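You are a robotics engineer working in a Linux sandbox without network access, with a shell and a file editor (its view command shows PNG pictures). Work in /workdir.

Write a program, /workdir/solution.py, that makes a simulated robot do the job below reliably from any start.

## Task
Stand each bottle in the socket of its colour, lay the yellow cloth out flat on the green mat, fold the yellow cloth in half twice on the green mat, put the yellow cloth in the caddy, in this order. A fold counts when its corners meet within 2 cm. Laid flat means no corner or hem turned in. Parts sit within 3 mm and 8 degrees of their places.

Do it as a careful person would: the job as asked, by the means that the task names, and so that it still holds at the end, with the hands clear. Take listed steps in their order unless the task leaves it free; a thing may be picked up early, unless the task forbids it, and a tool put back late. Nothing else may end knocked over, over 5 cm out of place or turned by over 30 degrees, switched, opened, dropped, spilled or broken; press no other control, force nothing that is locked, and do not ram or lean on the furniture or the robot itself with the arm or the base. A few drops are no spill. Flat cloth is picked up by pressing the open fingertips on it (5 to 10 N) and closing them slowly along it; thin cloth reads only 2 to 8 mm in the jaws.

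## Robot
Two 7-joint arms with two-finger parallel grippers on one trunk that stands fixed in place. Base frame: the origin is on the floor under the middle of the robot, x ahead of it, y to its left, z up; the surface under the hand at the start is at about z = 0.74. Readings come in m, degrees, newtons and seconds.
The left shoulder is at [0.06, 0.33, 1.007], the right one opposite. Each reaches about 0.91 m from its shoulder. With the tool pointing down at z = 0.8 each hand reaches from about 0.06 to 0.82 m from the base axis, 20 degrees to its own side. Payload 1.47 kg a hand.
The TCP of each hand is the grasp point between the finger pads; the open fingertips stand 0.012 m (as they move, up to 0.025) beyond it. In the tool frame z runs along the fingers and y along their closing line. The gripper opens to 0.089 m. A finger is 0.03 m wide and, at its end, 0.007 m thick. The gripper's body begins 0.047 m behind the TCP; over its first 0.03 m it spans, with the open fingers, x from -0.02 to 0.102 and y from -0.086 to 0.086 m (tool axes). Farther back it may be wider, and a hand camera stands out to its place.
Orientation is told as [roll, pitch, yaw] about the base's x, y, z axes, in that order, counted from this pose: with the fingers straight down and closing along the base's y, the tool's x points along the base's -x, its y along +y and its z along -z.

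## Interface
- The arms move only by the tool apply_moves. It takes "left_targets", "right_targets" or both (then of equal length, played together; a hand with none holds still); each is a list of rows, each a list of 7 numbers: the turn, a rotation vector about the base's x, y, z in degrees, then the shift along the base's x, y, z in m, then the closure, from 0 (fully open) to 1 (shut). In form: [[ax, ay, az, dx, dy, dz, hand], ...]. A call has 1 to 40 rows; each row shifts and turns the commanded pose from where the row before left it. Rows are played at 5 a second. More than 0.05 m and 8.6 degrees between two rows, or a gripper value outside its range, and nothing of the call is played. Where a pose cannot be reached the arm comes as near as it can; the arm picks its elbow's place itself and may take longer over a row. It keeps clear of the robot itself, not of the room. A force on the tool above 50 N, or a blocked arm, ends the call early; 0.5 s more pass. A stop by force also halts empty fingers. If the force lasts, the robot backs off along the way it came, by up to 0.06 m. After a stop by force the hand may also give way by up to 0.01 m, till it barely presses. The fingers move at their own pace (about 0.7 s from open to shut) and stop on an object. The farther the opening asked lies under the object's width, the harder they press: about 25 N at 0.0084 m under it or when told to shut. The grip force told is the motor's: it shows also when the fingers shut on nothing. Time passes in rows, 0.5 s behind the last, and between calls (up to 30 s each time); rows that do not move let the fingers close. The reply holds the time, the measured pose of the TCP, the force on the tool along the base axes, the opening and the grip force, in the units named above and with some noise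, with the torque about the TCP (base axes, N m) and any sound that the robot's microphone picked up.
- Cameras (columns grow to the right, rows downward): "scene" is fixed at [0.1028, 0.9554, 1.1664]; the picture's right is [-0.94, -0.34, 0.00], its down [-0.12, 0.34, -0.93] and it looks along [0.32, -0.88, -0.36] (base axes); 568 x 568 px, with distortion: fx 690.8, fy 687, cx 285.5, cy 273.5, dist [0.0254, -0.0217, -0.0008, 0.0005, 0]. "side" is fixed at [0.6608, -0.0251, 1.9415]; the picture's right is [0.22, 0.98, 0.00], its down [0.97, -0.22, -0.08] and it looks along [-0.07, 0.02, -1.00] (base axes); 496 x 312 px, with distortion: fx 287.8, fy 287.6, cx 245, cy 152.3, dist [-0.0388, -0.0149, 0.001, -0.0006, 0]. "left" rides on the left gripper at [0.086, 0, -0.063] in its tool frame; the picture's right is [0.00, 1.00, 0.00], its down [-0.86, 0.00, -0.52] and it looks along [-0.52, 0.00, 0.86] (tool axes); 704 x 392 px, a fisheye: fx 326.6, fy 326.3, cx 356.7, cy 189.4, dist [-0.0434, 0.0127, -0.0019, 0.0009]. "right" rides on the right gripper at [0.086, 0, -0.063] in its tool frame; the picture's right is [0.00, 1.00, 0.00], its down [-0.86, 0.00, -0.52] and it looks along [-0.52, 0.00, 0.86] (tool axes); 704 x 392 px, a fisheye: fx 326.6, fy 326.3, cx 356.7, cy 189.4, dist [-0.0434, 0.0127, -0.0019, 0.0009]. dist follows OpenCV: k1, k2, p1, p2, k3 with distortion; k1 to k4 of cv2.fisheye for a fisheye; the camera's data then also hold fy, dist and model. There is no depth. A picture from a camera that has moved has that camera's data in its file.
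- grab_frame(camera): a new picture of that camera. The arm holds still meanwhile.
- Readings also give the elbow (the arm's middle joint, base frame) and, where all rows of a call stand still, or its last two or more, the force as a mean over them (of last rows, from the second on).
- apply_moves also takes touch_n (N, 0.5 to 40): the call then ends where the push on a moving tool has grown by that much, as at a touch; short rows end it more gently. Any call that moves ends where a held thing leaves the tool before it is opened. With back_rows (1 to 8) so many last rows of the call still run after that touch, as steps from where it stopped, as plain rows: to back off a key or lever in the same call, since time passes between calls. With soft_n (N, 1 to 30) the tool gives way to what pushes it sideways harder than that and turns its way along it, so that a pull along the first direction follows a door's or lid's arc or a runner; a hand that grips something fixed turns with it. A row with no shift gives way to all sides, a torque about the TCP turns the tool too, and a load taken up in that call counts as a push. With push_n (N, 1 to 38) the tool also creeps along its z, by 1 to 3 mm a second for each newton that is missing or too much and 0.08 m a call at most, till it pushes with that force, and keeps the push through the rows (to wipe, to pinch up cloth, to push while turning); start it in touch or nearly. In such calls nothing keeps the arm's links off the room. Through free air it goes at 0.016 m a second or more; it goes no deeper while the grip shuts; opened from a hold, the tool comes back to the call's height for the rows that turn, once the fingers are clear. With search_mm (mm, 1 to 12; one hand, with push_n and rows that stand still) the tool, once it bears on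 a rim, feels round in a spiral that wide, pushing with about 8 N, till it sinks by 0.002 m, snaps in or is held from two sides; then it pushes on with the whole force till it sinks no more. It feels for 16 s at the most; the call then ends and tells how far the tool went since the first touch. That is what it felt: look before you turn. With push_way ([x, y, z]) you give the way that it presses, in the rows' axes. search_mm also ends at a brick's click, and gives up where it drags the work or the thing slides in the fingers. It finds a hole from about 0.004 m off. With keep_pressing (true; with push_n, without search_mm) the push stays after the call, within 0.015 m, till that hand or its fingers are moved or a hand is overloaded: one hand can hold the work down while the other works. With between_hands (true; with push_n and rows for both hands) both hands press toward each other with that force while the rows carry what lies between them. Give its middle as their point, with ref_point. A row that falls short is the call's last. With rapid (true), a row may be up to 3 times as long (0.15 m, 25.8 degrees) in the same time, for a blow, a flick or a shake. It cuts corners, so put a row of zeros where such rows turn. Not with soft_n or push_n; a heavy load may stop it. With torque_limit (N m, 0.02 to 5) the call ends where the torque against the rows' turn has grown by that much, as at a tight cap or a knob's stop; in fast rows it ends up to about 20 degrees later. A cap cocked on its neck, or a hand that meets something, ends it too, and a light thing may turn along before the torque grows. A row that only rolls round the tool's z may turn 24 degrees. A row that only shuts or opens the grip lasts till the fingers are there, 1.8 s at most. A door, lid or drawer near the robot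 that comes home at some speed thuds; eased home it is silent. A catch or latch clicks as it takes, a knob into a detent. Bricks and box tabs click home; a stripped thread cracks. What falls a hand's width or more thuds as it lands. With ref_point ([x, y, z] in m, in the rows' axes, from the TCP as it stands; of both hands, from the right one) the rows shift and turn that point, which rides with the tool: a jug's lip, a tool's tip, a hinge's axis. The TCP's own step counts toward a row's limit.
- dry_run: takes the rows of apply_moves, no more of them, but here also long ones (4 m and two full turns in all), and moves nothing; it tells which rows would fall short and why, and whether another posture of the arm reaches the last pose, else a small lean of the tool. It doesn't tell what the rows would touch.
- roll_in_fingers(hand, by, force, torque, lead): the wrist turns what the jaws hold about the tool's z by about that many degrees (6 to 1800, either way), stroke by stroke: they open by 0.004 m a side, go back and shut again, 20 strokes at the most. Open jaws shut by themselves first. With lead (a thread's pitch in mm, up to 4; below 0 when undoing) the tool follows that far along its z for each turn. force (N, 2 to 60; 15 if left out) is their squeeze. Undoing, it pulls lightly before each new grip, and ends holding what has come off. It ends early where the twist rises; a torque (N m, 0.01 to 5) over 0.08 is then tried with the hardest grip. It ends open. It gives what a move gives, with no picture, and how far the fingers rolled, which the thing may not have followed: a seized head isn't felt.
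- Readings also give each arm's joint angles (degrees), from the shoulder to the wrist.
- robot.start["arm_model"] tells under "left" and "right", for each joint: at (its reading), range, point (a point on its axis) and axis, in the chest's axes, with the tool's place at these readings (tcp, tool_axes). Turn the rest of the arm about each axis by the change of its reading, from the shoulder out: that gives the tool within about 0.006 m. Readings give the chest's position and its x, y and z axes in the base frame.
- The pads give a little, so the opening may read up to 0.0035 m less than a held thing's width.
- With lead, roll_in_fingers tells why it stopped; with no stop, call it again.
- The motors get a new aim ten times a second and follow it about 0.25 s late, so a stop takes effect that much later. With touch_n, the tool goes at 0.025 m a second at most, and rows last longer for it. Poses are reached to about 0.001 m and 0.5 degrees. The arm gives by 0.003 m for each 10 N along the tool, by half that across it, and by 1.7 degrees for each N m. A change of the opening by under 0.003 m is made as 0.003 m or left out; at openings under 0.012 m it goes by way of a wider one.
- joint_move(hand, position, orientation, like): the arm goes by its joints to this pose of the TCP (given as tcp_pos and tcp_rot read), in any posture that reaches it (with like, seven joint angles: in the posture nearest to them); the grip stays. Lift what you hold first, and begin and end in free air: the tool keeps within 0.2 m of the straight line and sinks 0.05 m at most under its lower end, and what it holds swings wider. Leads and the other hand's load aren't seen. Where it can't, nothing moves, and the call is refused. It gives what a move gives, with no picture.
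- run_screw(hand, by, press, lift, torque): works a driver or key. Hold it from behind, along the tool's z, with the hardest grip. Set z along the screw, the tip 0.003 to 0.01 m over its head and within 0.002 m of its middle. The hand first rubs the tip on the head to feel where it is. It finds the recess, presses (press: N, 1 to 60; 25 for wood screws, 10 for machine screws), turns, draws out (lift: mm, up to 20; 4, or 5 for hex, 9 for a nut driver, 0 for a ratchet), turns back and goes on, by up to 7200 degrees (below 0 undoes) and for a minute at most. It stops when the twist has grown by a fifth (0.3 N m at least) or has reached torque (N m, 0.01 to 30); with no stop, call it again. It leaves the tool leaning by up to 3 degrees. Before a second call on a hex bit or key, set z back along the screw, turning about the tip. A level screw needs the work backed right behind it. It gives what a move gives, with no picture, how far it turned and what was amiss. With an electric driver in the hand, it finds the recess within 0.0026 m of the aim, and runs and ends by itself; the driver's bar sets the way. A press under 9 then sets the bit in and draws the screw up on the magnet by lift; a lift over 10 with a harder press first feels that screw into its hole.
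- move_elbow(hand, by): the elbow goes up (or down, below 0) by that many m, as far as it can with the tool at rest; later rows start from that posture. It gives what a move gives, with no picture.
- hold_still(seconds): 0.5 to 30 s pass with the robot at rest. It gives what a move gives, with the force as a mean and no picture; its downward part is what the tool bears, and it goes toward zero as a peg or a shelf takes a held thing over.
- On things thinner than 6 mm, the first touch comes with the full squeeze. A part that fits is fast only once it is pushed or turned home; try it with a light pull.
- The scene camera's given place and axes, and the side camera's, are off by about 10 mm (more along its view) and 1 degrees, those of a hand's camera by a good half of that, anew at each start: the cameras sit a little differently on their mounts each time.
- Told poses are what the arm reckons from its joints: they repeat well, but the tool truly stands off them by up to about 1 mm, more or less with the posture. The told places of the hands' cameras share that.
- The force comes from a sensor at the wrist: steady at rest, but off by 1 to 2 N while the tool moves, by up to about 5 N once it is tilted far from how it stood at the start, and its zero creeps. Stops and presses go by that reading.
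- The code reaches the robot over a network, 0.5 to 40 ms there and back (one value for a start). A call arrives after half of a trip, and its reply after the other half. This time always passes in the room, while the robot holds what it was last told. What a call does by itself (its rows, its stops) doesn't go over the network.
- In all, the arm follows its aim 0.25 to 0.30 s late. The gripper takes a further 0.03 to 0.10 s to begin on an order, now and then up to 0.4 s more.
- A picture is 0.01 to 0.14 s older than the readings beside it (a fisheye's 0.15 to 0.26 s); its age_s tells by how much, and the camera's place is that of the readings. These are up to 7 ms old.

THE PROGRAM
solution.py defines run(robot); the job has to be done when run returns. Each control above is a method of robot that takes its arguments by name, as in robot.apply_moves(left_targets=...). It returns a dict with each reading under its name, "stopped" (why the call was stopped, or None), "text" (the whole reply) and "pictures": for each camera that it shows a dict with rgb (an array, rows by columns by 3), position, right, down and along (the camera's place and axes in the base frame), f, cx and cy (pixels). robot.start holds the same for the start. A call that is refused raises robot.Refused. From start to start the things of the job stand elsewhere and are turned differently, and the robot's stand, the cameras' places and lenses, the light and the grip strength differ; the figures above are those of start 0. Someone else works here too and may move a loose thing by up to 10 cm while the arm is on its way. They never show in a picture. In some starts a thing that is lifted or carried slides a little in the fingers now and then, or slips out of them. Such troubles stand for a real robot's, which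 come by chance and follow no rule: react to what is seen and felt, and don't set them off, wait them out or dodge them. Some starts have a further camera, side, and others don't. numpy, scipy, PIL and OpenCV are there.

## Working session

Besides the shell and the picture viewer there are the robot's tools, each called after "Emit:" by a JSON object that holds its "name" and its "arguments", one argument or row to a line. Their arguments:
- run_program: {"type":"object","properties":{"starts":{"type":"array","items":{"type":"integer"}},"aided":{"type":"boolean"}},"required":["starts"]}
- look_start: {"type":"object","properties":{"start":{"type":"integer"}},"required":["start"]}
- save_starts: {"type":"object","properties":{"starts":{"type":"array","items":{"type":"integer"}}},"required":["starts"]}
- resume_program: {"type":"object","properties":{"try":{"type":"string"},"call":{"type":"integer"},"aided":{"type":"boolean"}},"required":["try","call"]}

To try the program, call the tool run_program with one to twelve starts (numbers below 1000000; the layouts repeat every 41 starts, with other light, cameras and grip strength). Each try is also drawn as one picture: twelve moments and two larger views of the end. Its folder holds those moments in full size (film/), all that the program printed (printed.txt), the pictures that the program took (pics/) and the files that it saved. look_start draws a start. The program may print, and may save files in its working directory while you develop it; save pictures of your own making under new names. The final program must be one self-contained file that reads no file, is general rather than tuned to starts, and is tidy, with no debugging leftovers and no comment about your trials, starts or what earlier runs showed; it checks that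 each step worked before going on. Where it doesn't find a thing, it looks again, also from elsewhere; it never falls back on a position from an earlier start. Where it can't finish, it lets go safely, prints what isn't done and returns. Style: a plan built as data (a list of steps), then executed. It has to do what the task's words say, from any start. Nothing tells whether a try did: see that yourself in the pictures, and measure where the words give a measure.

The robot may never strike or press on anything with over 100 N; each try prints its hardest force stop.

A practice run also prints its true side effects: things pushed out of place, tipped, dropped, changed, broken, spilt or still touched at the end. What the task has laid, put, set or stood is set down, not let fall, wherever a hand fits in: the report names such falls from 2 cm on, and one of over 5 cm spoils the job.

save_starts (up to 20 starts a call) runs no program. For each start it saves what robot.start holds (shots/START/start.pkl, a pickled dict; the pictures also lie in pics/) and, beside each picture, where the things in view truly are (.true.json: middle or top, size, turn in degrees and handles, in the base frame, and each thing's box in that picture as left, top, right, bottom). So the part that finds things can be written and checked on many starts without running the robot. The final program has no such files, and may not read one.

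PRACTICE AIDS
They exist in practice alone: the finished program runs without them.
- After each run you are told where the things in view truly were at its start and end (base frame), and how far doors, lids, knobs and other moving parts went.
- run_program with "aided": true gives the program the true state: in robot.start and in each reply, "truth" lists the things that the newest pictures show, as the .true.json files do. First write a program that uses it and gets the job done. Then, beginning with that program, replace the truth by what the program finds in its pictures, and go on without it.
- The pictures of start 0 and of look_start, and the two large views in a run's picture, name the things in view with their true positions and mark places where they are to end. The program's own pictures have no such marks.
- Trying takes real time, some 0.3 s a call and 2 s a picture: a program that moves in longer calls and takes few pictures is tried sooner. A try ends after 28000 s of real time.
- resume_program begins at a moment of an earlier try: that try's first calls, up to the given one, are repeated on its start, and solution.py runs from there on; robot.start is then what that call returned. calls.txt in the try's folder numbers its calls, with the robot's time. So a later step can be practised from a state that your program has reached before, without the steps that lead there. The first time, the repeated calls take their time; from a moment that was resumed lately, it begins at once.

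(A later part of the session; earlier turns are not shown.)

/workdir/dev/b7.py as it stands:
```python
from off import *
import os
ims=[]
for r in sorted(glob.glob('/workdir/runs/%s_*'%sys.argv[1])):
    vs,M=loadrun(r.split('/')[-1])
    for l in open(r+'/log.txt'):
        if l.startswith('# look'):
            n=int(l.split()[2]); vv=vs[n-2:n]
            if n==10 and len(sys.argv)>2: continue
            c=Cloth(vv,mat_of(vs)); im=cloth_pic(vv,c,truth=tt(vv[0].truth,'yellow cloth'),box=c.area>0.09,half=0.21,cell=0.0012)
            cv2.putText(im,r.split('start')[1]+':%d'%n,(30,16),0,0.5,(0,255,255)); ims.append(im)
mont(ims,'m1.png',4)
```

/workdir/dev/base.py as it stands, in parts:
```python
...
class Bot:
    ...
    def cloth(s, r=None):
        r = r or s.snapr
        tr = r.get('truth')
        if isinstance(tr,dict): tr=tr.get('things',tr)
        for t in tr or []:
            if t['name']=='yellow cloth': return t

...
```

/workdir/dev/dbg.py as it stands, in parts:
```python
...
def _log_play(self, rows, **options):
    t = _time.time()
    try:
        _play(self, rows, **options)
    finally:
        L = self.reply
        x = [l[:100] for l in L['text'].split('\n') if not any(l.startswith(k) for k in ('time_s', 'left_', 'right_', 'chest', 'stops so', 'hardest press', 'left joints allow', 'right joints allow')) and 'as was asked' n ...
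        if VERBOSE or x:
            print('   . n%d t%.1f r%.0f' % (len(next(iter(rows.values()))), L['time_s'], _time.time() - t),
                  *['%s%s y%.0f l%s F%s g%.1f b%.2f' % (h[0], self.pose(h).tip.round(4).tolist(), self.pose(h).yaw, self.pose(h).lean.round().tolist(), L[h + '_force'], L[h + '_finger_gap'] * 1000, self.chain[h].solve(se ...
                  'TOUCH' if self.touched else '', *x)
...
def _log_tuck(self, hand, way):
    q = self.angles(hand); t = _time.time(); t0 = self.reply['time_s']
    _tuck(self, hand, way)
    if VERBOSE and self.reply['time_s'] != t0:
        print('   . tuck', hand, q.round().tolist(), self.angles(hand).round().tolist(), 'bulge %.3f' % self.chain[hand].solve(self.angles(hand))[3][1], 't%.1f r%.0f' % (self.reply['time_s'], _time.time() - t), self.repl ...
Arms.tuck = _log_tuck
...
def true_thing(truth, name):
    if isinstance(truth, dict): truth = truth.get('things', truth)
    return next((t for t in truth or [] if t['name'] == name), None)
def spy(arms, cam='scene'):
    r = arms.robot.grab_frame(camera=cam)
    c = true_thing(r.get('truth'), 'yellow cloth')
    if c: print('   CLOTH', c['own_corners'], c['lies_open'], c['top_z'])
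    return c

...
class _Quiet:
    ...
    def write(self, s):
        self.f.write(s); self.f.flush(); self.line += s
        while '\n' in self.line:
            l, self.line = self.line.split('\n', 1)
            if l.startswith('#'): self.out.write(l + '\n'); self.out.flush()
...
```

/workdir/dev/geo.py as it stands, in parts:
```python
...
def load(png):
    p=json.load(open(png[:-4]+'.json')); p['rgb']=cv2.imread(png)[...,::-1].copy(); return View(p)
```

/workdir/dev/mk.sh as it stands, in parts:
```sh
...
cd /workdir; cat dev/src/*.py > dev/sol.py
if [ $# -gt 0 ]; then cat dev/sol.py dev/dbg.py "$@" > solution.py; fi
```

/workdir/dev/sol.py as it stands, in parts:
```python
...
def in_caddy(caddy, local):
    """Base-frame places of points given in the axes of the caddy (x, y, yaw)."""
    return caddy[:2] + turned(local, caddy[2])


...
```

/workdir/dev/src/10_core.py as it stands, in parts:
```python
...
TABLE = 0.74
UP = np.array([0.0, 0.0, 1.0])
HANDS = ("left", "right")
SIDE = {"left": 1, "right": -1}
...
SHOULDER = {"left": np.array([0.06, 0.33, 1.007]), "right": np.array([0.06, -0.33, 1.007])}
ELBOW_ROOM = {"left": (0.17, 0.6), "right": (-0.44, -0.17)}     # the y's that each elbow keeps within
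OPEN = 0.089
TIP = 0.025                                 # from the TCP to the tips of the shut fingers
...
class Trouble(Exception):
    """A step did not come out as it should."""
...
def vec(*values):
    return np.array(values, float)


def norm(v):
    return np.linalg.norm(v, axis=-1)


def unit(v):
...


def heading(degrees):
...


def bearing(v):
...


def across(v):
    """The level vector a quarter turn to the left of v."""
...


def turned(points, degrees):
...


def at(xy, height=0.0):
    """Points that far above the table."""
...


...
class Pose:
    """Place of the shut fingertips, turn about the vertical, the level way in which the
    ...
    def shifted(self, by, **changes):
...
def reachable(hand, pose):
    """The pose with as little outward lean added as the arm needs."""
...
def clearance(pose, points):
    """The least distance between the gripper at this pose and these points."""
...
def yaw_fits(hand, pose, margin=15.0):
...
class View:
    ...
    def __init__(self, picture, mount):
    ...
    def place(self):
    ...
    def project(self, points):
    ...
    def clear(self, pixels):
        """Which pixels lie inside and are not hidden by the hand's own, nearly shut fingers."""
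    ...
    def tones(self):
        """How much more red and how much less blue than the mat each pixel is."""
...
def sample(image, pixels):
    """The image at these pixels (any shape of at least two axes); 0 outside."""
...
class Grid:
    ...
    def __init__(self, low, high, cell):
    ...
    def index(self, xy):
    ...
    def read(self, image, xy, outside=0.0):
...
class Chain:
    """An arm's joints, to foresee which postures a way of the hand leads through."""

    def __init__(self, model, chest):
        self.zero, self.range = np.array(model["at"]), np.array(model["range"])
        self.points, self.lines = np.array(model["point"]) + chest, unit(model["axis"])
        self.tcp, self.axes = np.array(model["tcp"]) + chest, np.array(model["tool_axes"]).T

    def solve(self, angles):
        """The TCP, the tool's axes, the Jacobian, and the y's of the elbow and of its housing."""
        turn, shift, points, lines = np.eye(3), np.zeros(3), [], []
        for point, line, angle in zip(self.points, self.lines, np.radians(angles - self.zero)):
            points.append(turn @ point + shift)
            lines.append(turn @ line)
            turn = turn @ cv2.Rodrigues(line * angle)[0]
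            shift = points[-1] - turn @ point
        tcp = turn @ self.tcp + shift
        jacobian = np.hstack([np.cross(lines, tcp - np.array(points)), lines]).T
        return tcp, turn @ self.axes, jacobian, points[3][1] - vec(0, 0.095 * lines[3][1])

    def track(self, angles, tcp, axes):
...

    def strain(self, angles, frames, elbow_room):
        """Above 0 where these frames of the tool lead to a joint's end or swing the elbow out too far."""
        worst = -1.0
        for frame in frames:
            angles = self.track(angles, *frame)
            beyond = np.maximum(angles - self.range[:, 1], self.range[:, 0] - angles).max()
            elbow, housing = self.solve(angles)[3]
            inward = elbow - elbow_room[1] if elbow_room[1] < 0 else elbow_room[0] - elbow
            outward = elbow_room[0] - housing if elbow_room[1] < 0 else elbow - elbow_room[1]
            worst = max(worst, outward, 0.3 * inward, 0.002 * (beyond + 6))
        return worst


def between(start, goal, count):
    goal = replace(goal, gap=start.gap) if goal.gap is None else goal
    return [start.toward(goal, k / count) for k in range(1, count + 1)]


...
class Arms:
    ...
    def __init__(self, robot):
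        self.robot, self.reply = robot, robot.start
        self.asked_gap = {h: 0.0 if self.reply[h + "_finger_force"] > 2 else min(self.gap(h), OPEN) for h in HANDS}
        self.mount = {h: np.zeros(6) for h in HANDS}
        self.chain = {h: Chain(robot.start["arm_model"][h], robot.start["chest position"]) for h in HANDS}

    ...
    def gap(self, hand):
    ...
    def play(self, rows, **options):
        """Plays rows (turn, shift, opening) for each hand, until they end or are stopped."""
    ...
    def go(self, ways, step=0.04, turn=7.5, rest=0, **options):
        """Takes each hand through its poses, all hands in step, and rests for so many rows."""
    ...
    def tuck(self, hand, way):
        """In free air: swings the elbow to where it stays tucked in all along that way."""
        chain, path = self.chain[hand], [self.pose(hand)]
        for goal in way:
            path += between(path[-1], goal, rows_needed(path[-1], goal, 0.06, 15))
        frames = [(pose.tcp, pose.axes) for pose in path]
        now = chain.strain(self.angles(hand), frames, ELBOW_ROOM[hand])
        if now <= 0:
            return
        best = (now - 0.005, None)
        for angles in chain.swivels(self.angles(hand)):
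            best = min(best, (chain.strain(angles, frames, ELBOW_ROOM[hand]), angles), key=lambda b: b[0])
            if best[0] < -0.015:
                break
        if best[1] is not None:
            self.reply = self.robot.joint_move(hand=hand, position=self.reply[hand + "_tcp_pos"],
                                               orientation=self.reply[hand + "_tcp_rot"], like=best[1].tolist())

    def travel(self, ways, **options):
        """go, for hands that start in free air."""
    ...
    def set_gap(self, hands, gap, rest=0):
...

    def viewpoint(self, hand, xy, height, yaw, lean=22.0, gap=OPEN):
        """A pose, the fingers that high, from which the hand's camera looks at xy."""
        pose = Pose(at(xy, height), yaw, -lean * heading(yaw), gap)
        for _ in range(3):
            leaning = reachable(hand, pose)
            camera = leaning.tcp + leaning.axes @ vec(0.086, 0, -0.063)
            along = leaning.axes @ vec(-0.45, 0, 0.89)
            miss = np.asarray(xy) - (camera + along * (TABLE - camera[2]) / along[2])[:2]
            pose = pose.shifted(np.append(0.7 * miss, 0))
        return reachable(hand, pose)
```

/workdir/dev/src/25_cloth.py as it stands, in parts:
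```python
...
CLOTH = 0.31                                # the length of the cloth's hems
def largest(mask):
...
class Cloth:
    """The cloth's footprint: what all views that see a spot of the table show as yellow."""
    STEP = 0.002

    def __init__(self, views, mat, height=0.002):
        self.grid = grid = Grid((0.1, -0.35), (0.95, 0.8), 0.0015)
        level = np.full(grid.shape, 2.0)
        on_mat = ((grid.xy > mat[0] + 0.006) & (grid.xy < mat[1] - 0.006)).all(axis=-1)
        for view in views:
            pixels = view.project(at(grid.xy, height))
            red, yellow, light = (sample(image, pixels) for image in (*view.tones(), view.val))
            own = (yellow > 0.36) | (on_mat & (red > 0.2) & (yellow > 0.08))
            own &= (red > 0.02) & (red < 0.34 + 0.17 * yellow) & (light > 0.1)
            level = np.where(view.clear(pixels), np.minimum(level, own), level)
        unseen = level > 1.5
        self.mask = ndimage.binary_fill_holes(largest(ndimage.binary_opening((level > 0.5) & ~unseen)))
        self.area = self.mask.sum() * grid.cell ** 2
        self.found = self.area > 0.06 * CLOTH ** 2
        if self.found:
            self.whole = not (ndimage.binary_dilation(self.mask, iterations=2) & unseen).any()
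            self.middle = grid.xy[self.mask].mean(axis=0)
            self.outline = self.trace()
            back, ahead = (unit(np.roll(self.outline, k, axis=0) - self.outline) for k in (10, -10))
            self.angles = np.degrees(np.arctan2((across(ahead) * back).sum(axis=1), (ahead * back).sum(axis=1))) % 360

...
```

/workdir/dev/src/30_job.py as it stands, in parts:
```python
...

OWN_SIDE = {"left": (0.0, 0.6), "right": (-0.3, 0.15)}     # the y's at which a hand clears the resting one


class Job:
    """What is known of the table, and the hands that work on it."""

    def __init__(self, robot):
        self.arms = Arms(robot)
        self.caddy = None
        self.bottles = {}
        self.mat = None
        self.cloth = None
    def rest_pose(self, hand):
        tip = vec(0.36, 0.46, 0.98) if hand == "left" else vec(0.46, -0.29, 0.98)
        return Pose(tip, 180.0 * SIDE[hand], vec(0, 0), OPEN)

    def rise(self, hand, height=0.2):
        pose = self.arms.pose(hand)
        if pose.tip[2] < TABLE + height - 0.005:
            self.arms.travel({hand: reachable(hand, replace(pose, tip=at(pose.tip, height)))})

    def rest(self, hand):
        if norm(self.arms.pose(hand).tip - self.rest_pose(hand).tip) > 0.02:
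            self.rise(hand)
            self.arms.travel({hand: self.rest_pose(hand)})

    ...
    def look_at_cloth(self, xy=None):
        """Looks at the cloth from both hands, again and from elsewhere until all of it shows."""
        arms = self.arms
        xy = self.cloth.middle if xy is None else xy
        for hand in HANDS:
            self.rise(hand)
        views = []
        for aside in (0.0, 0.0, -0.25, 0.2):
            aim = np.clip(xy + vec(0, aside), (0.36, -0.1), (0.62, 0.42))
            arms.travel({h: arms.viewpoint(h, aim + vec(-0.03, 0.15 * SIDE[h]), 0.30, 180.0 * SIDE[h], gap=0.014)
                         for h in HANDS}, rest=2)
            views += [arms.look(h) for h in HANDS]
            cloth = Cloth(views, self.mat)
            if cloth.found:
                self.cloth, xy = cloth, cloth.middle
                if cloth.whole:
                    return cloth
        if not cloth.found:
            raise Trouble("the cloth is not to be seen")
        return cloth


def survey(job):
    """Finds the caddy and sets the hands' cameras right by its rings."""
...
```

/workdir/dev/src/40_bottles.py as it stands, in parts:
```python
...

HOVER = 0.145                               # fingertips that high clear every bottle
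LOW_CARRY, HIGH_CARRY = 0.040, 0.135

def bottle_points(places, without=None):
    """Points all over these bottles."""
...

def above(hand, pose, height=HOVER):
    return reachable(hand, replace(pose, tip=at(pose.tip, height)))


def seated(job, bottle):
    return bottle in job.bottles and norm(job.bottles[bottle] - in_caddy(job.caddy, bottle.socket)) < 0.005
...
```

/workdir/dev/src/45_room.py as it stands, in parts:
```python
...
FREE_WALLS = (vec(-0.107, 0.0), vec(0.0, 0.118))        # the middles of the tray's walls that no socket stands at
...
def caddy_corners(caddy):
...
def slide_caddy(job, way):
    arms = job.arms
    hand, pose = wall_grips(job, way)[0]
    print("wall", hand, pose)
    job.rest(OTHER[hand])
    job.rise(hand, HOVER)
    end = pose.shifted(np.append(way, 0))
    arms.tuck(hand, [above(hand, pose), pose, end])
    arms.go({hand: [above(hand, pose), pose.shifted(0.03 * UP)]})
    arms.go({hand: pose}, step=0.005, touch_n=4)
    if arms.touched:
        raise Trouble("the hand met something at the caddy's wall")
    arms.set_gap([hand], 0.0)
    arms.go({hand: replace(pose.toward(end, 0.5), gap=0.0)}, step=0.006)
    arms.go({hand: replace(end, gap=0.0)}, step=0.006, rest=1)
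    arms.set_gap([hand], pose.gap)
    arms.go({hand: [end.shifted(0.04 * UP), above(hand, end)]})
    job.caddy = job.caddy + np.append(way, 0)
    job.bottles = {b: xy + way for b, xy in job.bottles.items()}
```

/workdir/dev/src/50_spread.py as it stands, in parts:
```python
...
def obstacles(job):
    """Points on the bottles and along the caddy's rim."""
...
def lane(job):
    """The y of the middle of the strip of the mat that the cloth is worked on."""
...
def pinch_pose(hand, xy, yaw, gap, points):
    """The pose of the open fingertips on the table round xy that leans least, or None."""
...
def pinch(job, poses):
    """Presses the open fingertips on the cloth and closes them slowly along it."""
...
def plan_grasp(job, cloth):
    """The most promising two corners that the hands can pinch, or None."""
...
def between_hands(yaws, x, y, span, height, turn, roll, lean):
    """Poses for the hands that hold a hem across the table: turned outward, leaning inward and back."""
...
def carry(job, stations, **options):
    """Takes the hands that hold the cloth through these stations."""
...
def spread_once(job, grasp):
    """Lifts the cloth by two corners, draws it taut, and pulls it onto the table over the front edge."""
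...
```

```bash
cd /workdir; python3 - <<'P'
s=open('dev/src/10_core.py').read()
s=s.replace('''ELBOW_ROOM = {"left": (0.17, 0.6), "right": (-0.44, -0.17)}     # the y's that each elbow keeps within
''','''ELBOW_OUT = {"left": 0.6, "right": 0.44}    # how far to its side each elbow may swing
ELBOW_LOW = 1.02                            # with the elbow that high the forearm clears the bottles
''')
s=s.replace('''    def __init__(self, model, chest):
''','''    def __init__(self, hand, model, chest):
        self.hand = hand
''')
s=s.replace("the Jacobian, and the y's of the elbow and of its housing.","the Jacobian, and the places of the elbow and of its housing.")
s=s.replace("points[3][1] - vec(0, 0.095 * lines[3][1])","np.array([points[3], points[3] - 0.095 * SIDE[self.hand] * -lines[3]])")
a=s.index("    def strain("); b=s.index("def between(")
s=s[:a]+'''    def strain(self, angles, frames):
        """Above 0 where these frames of the tool lead to a joint's end or take the elbow too far in, out or down."""
        worst, side = -1.0, SIDE[self.hand]
        for tcp, axes in frames:
            angles = self.track(angles, tcp, axes)
            beyond = np.maximum(angles - self.range[:, 1], self.range[:, 0] - angles).max()
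            elbow = self.solve(angles)[3]
            inward = min(0.17, 0.2 + 0.4 * side * tcp[1]) - side * elbow[0, 1]
            outward = (side * elbow[:, 1]).max() - ELBOW_OUT[self.hand]
            worst = max(worst, outward, 0.3 * inward, ELBOW_LOW - elbow[:, 2].min(), 0.002 * (beyond + 6))
        return worst


'''+s[b:]
s=s.replace("frames, ELBOW_ROOM[hand])","frames)").replace('Chain(robot.start["arm_model"][h]','Chain(h, robot.start["arm_model"][h]')
s=s.replace("points[3] - 0.095 * SIDE[self.hand] * -lines[3]","points[3] - 0.095 * lines[3]")
s=s.replace('''    def viewpoint(self, hand, xy, height, yaw, lean=22.0, gap=OPEN):
        """A pose, the fingers that high, from which the hand's camera looks at xy."""
        pose = Pose(at(xy, height), yaw, -lean * heading(yaw), gap)''','''    def viewpoint(self, hand, xy, height, yaw, lean=22.0, gap=OPEN):
        """A pose, the fingers that high, from which the hand's camera looks at xy."""
        pose = Pose(at(xy, height), yaw, -lean * heading(yaw), gap)''')
open('dev/src/10_core.py','w').write(s)

s=open('dev/src/25_cloth.py').read()
a=s.index("        level = np.full(grid.shape, 2.0)"); b=s.index("        self.area =")
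s=s[:a]+'''        on_mat = ((grid.xy > mat[0] + 0.008) & (grid.xy < mat[1] - 0.008)).all(axis=-1)
        nearest, mask, agreed = np.full(grid.shape, 9.0), np.zeros(grid.shape, bool), np.ones(grid.shape, bool)
        for view in views:
            pixels = view.project(at(grid.xy, height))
            red, yellow, light = (sample(image, pixels) for image in (*view.tones(), view.val))
            own = (yellow > 0.40) | ndimage.binary_erosion(on_mat & (red > 0.18) & (yellow > 0.08))
            own &= (red > 0.02) & (red < 0.34 + 0.17 * yellow) & (light > 0.1)
            distance = np.where(view.clear(pixels), norm(grid.xy - view.place[:2]), 9.0)
            mask = np.where(distance < nearest, own, mask)
            agreed &= ndimage.binary_dilation(own | (distance > 0.5), iterations=4)
            nearest = np.minimum(nearest, distance)
        unseen = nearest > 1
        self.mask = ndimage.binary_fill_holes(largest(ndimage.binary_opening(mask & agreed)))
'''+s[b:]
s=s.replace('''"""The cloth's footprint: what all views that see a spot of the table show as yellow."""''','''"""The cloth's footprint: the spots that the nearest view shows yellow, where the others roughly agree."""''')
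s+='''
    def flaws(self):
        """Spots of its box where the outline is off it, and by how much, the worst first."""
        box = self.box()
        rim = np.vstack([np.linspace(a, b, 60, endpoint=False) for a, b in zip(box, np.roll(box, -1, axis=0))])
        apart = norm(rim[:, None] - self.outline)
        misses = apart.min(axis=1)
        np.maximum.at(misses, apart.argmin(axis=0), apart.min(axis=0))
        peaks = np.flatnonzero(misses == ndimage.maximum_filter1d(misses, 17, mode="wrap"))
        return [(rim[k], misses[k]) for k in peaks[np.argsort(-misses[peaks])]]

    def sides(self):
        """The lengths of its box's sides, the shortest first."""
        box = self.box()
        return np.sort(norm(box - np.roll(box, 1, axis=0)))
'''
open('dev/src/25_cloth.py','w').write(s)

s=open('dev/src/30_job.py').read()
s=s.replace('''            arms.travel({h: arms.viewpoint(h, aim + vec(-0.03, 0.15 * SIDE[h]), 0.30, 180.0 * SIDE[h], gap=0.014)
                         for h in HANDS}, rest=2)''','''            arms.travel({h: reachable(h, Pose(at(aim + vec(0, 0.16 * SIDE[h]), 0.28), 90.0 * SIDE[h],
                                              vec(0, -28 * SIDE[h]), 0.014)) for h in HANDS}, rest=2)''')
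s=s.replace('''        for hand in HANDS:
            self.rise(hand)
        views = []
''','''        self.rise(*HANDS)
        views = []
''')
a=s.index("    def rise("); b=s.index("    def rest(self")
s=s[:a]+'''    def rise(self, *hands, height=0.2):
        poses = {h: self.arms.pose(h) for h in hands}
        low = {h: above(h, p, height) for h, p in poses.items() if p.tip[2] < TABLE + height - 0.005}
        if low:
            self.arms.travel(low)

'''+s[b:]
s=s.replace('''    for hand in HANDS:
        job.rise(hand)
''','''    job.rise(*HANDS)
''')
s=s.replace('''class Job:''','''def above(hand, pose, height=HOVER):
    return reachable(hand, replace(pose, tip=at(pose.tip, height)))


class Job:''').replace('''clears the resting one
''','''clears the resting one
HOVER = 0.145                               # fingertips that high clear every bottle
''')
s=s.replace("vec(0.46, -0.29, 0.98)","vec(0.27, -0.32, 1.0)")
open('dev/src/30_job.py','w').write(s)
s=open('dev/src/40_bottles.py').read()
s=s.replace('''def above(hand, pose, height=HOVER):
    return reachable(hand, replace(pose, tip=at(pose.tip, height)))


''','').replace('''HOVER = 0.145                               # fingertips that high clear every bottle
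''','').replace("job.rise(hand, HOVER)","job.rise(hand, height=HOVER)")
open('dev/src/40_bottles.py','w').write(s)
s=open('dev/src/45_room.py').read().replace("job.rise(hand, HOVER)","job.rise(hand, height=HOVER)")
open('dev/src/45_room.py','w').write(s)
s=open('dev/dbg.py').read()
s=s.replace("b%.2f' % (h[0]","b%s' % (h[0]").replace("self.chain[h].solve(self.angles(h))[3][1])","self.chain[h].solve(self.angles(h))[3][1][1:].round(2))").replace("'bulge %.3f' % self.chain[hand].solve(self.angles(hand))[3][1]","self.chain[hand].solve(self.angles(hand))[3].round(2).tolist()")
open('dev/dbg.py','w').write(s)
P
cat >> dev/src/50_spread.py <<'P'


def wipe(job, spot, outward):
    """Strokes the shut fingertips outward just over the cloth, to lay down what stands up at that spot."""
    hand, points = "left", obstacles(job)
    yaws = bearing(outward) + 90 + np.arange(-360, 721, 180)
    poses = [Pose(at(spot, 0.0035), yaw, gap=0.0) for yaw in yaws]
    pose = max((p for p in poses if yaw_fits(hand, p)),
               key=lambda p: min(clearance(p, points), 0.03) - 1e-5 * abs(p.yaw - job.arms.pose(hand).yaw))
    start, end = (reachable(hand, pose.shifted(np.append(d * outward, 0))) for d in (-0.06, 0.012))
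    job.arms.set_gap([hand], 0.0)
    job.arms.travel({hand: [above(hand, start, 0.07), start.shifted(0.012 * UP)]})
    job.arms.go({hand: [start, end]}, step=0.006)
    job.arms.go({hand: above(hand, end, 0.07)})
P
cat > dev/src/60_fold.py <<'P'


# ---------------------------------------------------------------- folding the cloth

def midline(cloth):
    """The middles of the right and the left side of the cloth's box."""
    box = cloth.box()
    middles = (box + np.roll(box, 1, axis=0)) / 2
    right = np.argmin(middles[:, 1])
    return middles[right], middles[right - 2]


def let_go(job, hands, gap, back):
    """Opens with the lower finger staying where it is, and draws the fingers out from the fold."""
    arms, ways = job.arms, {}
    for hand in hands:
        pose = arms.pose(hand)
        rising = pose.axes[:, 1] * np.sign(pose.axes[2, 1])
        ways[hand] = pose.shifted(rising * gap / 2, gap=gap)
    arms.play({h: [[0, 0, 0, *(p.tip - arms.pose(h).tip) / 2, gap]] * 2 for h, p in ways.items()})
    arms.go({h: [reachable(h, p.shifted(back + rise * UP)) for rise in (0.005, 0.08)] for h, p in ways.items()}, step=0.03)


DRAG = ((-0.05, 0.16, 0), (-0.05, 0.06, 0), (0.01, 0.04, 20), (0.07, 0.025, 35), (0.185, 0.016, 40))


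def fold_first(job, cloth):
    """Lifts the cloth by both ends of its midline and pulls the two halves onto the table together."""
    arms, near, points = job.arms, job.mat[0][0], obstacles(job)
    right, left = midline(cloth)
    way = unit(left - right)
    poses = {"left": pinch_pose("left", left - 0.025 * way, bearing(way), 0.05, points),
             "right": pinch_pose("right", right + 0.025 * way, bearing(way) - 180, 0.05, points)}
    if None in poses.values():
        raise Trouble("the hands can't reach the cloth's midline")
    pinch(job, poses)
    print("# fold1 gaps", arms.gap("left"), arms.gap("right"))
    span = norm(arms.pose("left").tip[:2] - arms.pose("right").tip[:2]) - 0.002
    yaws = {h: 90.0 * SIDE[h] for h in HANDS}
    carry(job, [between_hands(yaws, *cloth.middle, span, 0.16, 0, 0, 0)], step=0.025)
    carry(job, [between_hands(yaws, near + x, lane(job), span, height, 0, 0, lean) for x, height, lean in DRAG], step=0.025)
    let_go(job, HANDS, 0.024, vec(0.035, 0, 0))


def fold_second(job, cloth):
    """Lifts the strip by its middle, turns it and pulls its halves onto the table together."""
    arms, near, hand = job.arms, job.mat[0][0], "left"
    right, left = midline(cloth)
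    job.rest("right")
    pose = pinch_pose(hand, (left + right) / 2, bearing(left - right) + 90, 0.055, obstacles(job))
    pinch(job, {hand: pose})
    print("# fold2 gap", arms.gap(hand))
    carry(job, [{hand: pose.shifted(0.17 * UP, gap=0.0)}], step=0.02)
    carry(job, [{hand: Pose(at((near + x, lane(job)), height), 90.0, vec(-lean, 0), 0.0)} for x, height, lean in DRAG], step=0.02)
    let_go(job, [hand], 0.03, vec(0.035, 0, 0))


# ---------------------------------------------------------------- into the caddy

def scoop(job, cloth):
    """Slides the lower finger under the last fold and shuts the upper one on it."""
    arms, hand, box = job.arms, "left", cloth.box()
    middles = (box + np.roll(box, 1, axis=0)) / 2
    k = np.argmax(middles[:, 0])
    out = unit(across(box[k - 1] - box[k]))
    hold = Pose(vec(0, 0, 0), bearing(out) + 90, -40 * out)
    rising = hold.axes[:, 1] * np.sign(hold.axes[2, 1])

    def lower_finger(beyond, height, gap):
        return replace(hold, tip=at(middles[k] + beyond * out, height) + rising * gap / 2, gap=gap)

    job.rest("right")
    arms.travel({hand: [above(hand, lower_finger(0.025, 0, 0.035)), lower_finger(0.025, 0.03, 0.035), lower_finger(0.018, 0.007, 0.035)]})
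    arms.go({hand: lower_finger(-0.018, 0.005, 0.035)}, step=0.008)
    arms.go({hand: replace(lower_finger(-0.024, 0.009, 0.004), gap=0.0)}, step=0.004)
    print("# scoop gap", arms.gap(hand))
    lifted = [replace(hold, tip=at(middles[k] - back * out, height), lean=-lean * out, gap=0.0)
              for back, height, lean in ((0.05, 0.06, 25), (0.10, 0.19, 0))]
    carry(job, [{hand: p} for p in lifted], step=0.02)


def plan_entry(job, hand):
    """The way of the hand that sweeps the hanging cloth into the tray over a free wall."""
    points, options = bottle_points(job.bottles), []
    for wall in FREE_WALLS:
        edge, way = in_caddy(job.caddy, wall), -turned(unit(wall), job.caddy[2])
        depth = norm(wall) + 0.058
        for yaw in bearing(way) + 90 + np.arange(-720, 721, 180):
            for lean in (20, 10, 0, -10, -20):
                stations = ((-0.025, 0.155, 0), (0.02, 0.125, 10), (0.09, 0.065, 20), (depth - 0.025, 0.035, (20 + lean) / 2), (depth, 0.024, lean))
                poses = [reachable(hand, Pose(at(edge + d * way, height), yaw, -tilt * way, 0.0)) for d, height, tilt in stations]
                room = min(clearance(replace(p, gap=0.02), points) for p in poses)
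                if room > 0.006 and all(yaw_fits(hand, p) for p in poses):
                    cost = (0.01 * norm(poses[-1].lean + 20 * way) + 0.001 * abs(yaw - 90) - 10 * min(room, 0.015)
                            - 10 * norm(wall) - min(p.tip[1] for p in poses))
                    options.append((cost, poses, way))
    return min(options, key=lambda o: o[0])[1:]


def stow(job, cloth):
    arms, hand = job.arms, "left"
    poses, way = plan_entry(job, hand)
    print("# entry", way, poses[-1])
    scoop(job, cloth)
    spy(arms)
    over = [above(hand, p, 0.30) for p in (arms.pose(hand), poses[0])]
    carry(job, [{hand: p} for p in (*over, poses[0])], step=0.03)
    spy(arms)
    carry(job, [{hand: p} for p in poses[1:]], step=0.015)
    spy(arms)
    arms.set_gap([hand], 0.02, rest=1)
    arms.go({hand: [replace(above(hand, poses[-1], h), gap=0.02) for h in (0.06, 0.2)]}, step=0.015)
P
cat > dev/u6.py <<'P'
def report(job,tag):
    c=job.look_at_cloth(); t=true_thing(job.arms.truth,'yellow cloth'); k=np.array(t['own_corners'])
    d=np.sort([norm(k[i]-k[j]) for i in range(4) for j in range(i)])
    print('# look',job.arms.count,tag,'area %.2f'%(c.area/CLOTH**2),t['lies_open'],'z',((k[:,2]-0.74)*1000).round(),'d',(d*1000).round(),'box',(c.sides()*1000).round(),'flaws',[round(m*1000) for _,m in c.flaws()[:3]],'t',round(job.arms.reply['time_s']))
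    return c,t
def cloth_part(job,stop=None):
    c,t=report(job,'start')
    for n in range(4):
        if c.area>0.95*CLOTH**2: break
        g=plan_grasp(job,c)
        if not g: print('# no grasp'); return
        print('# grasp',[(int(np.argmin(norm(np.array(t['own_corners'])[:,:2]-k.place))),round(float(np.min(norm(np.array(t['own_corners'])[:,:2]-k.place))),3)) for k in g.corners],[(round(p.yaw),round(norm(p.lean))) for p in g.poses.values()],g.yaws['left'],'%.1f'%g.worth)
        try: spread_once(job,g)
        except Trouble as e:
            print('# trouble',e); job.arms.set_gap(HANDS,0.03)
        c,t=report(job,'spread')
    else: return
    for n in range(3):
        bad=[s for s,m in c.flaws() if m>0.006]
        if not bad: break
        job.rest('right')
        for s in bad[:4]: wipe(job,s,unit(s-c.middle))
        c,t=report(job,'wiped')
    fold_first(job,c); c,t=report(job,'fold1')
    fold_second(job,c); c,t=report(job,'fold2')
    return c
def run(robot):
    job=Job(robot); survey(job)
    if job.mat[1][1]-caddy_corners(job.caddy)[:,1].max()<0.4: print('# tight'); return
    cloth_part(job)
    print('# real %.0f'%(_time.time()-_T0))
P
dev/mk.sh dev/u6.py; cd dev; cat > c1.py <<'P'
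from off import *
st=pickle.load(open('/workdir/shots/1/start.pkl','rb'))
ch=Chain('right',st['arm_model']['right'],st['chest position'])
for q in ([42.0, 28.0, 32.0, 72.0, -36.0, 78.0, 76.0],[21.0, 59.0, 97.0, 68.0, -86.0, 107.0, 89.0]): print(ch.solve(np.array(q))[3])
P
python3 c1.py; python3 b7.py 036 x
```

```text
[[ 0.173  -0.1911  1.2446]
 [ 0.2599 -0.2212  1.221 ]]
[[ 0.2728 -0.1926  1.1632]
 [ 0.314  -0.1644  1.0824]]
```

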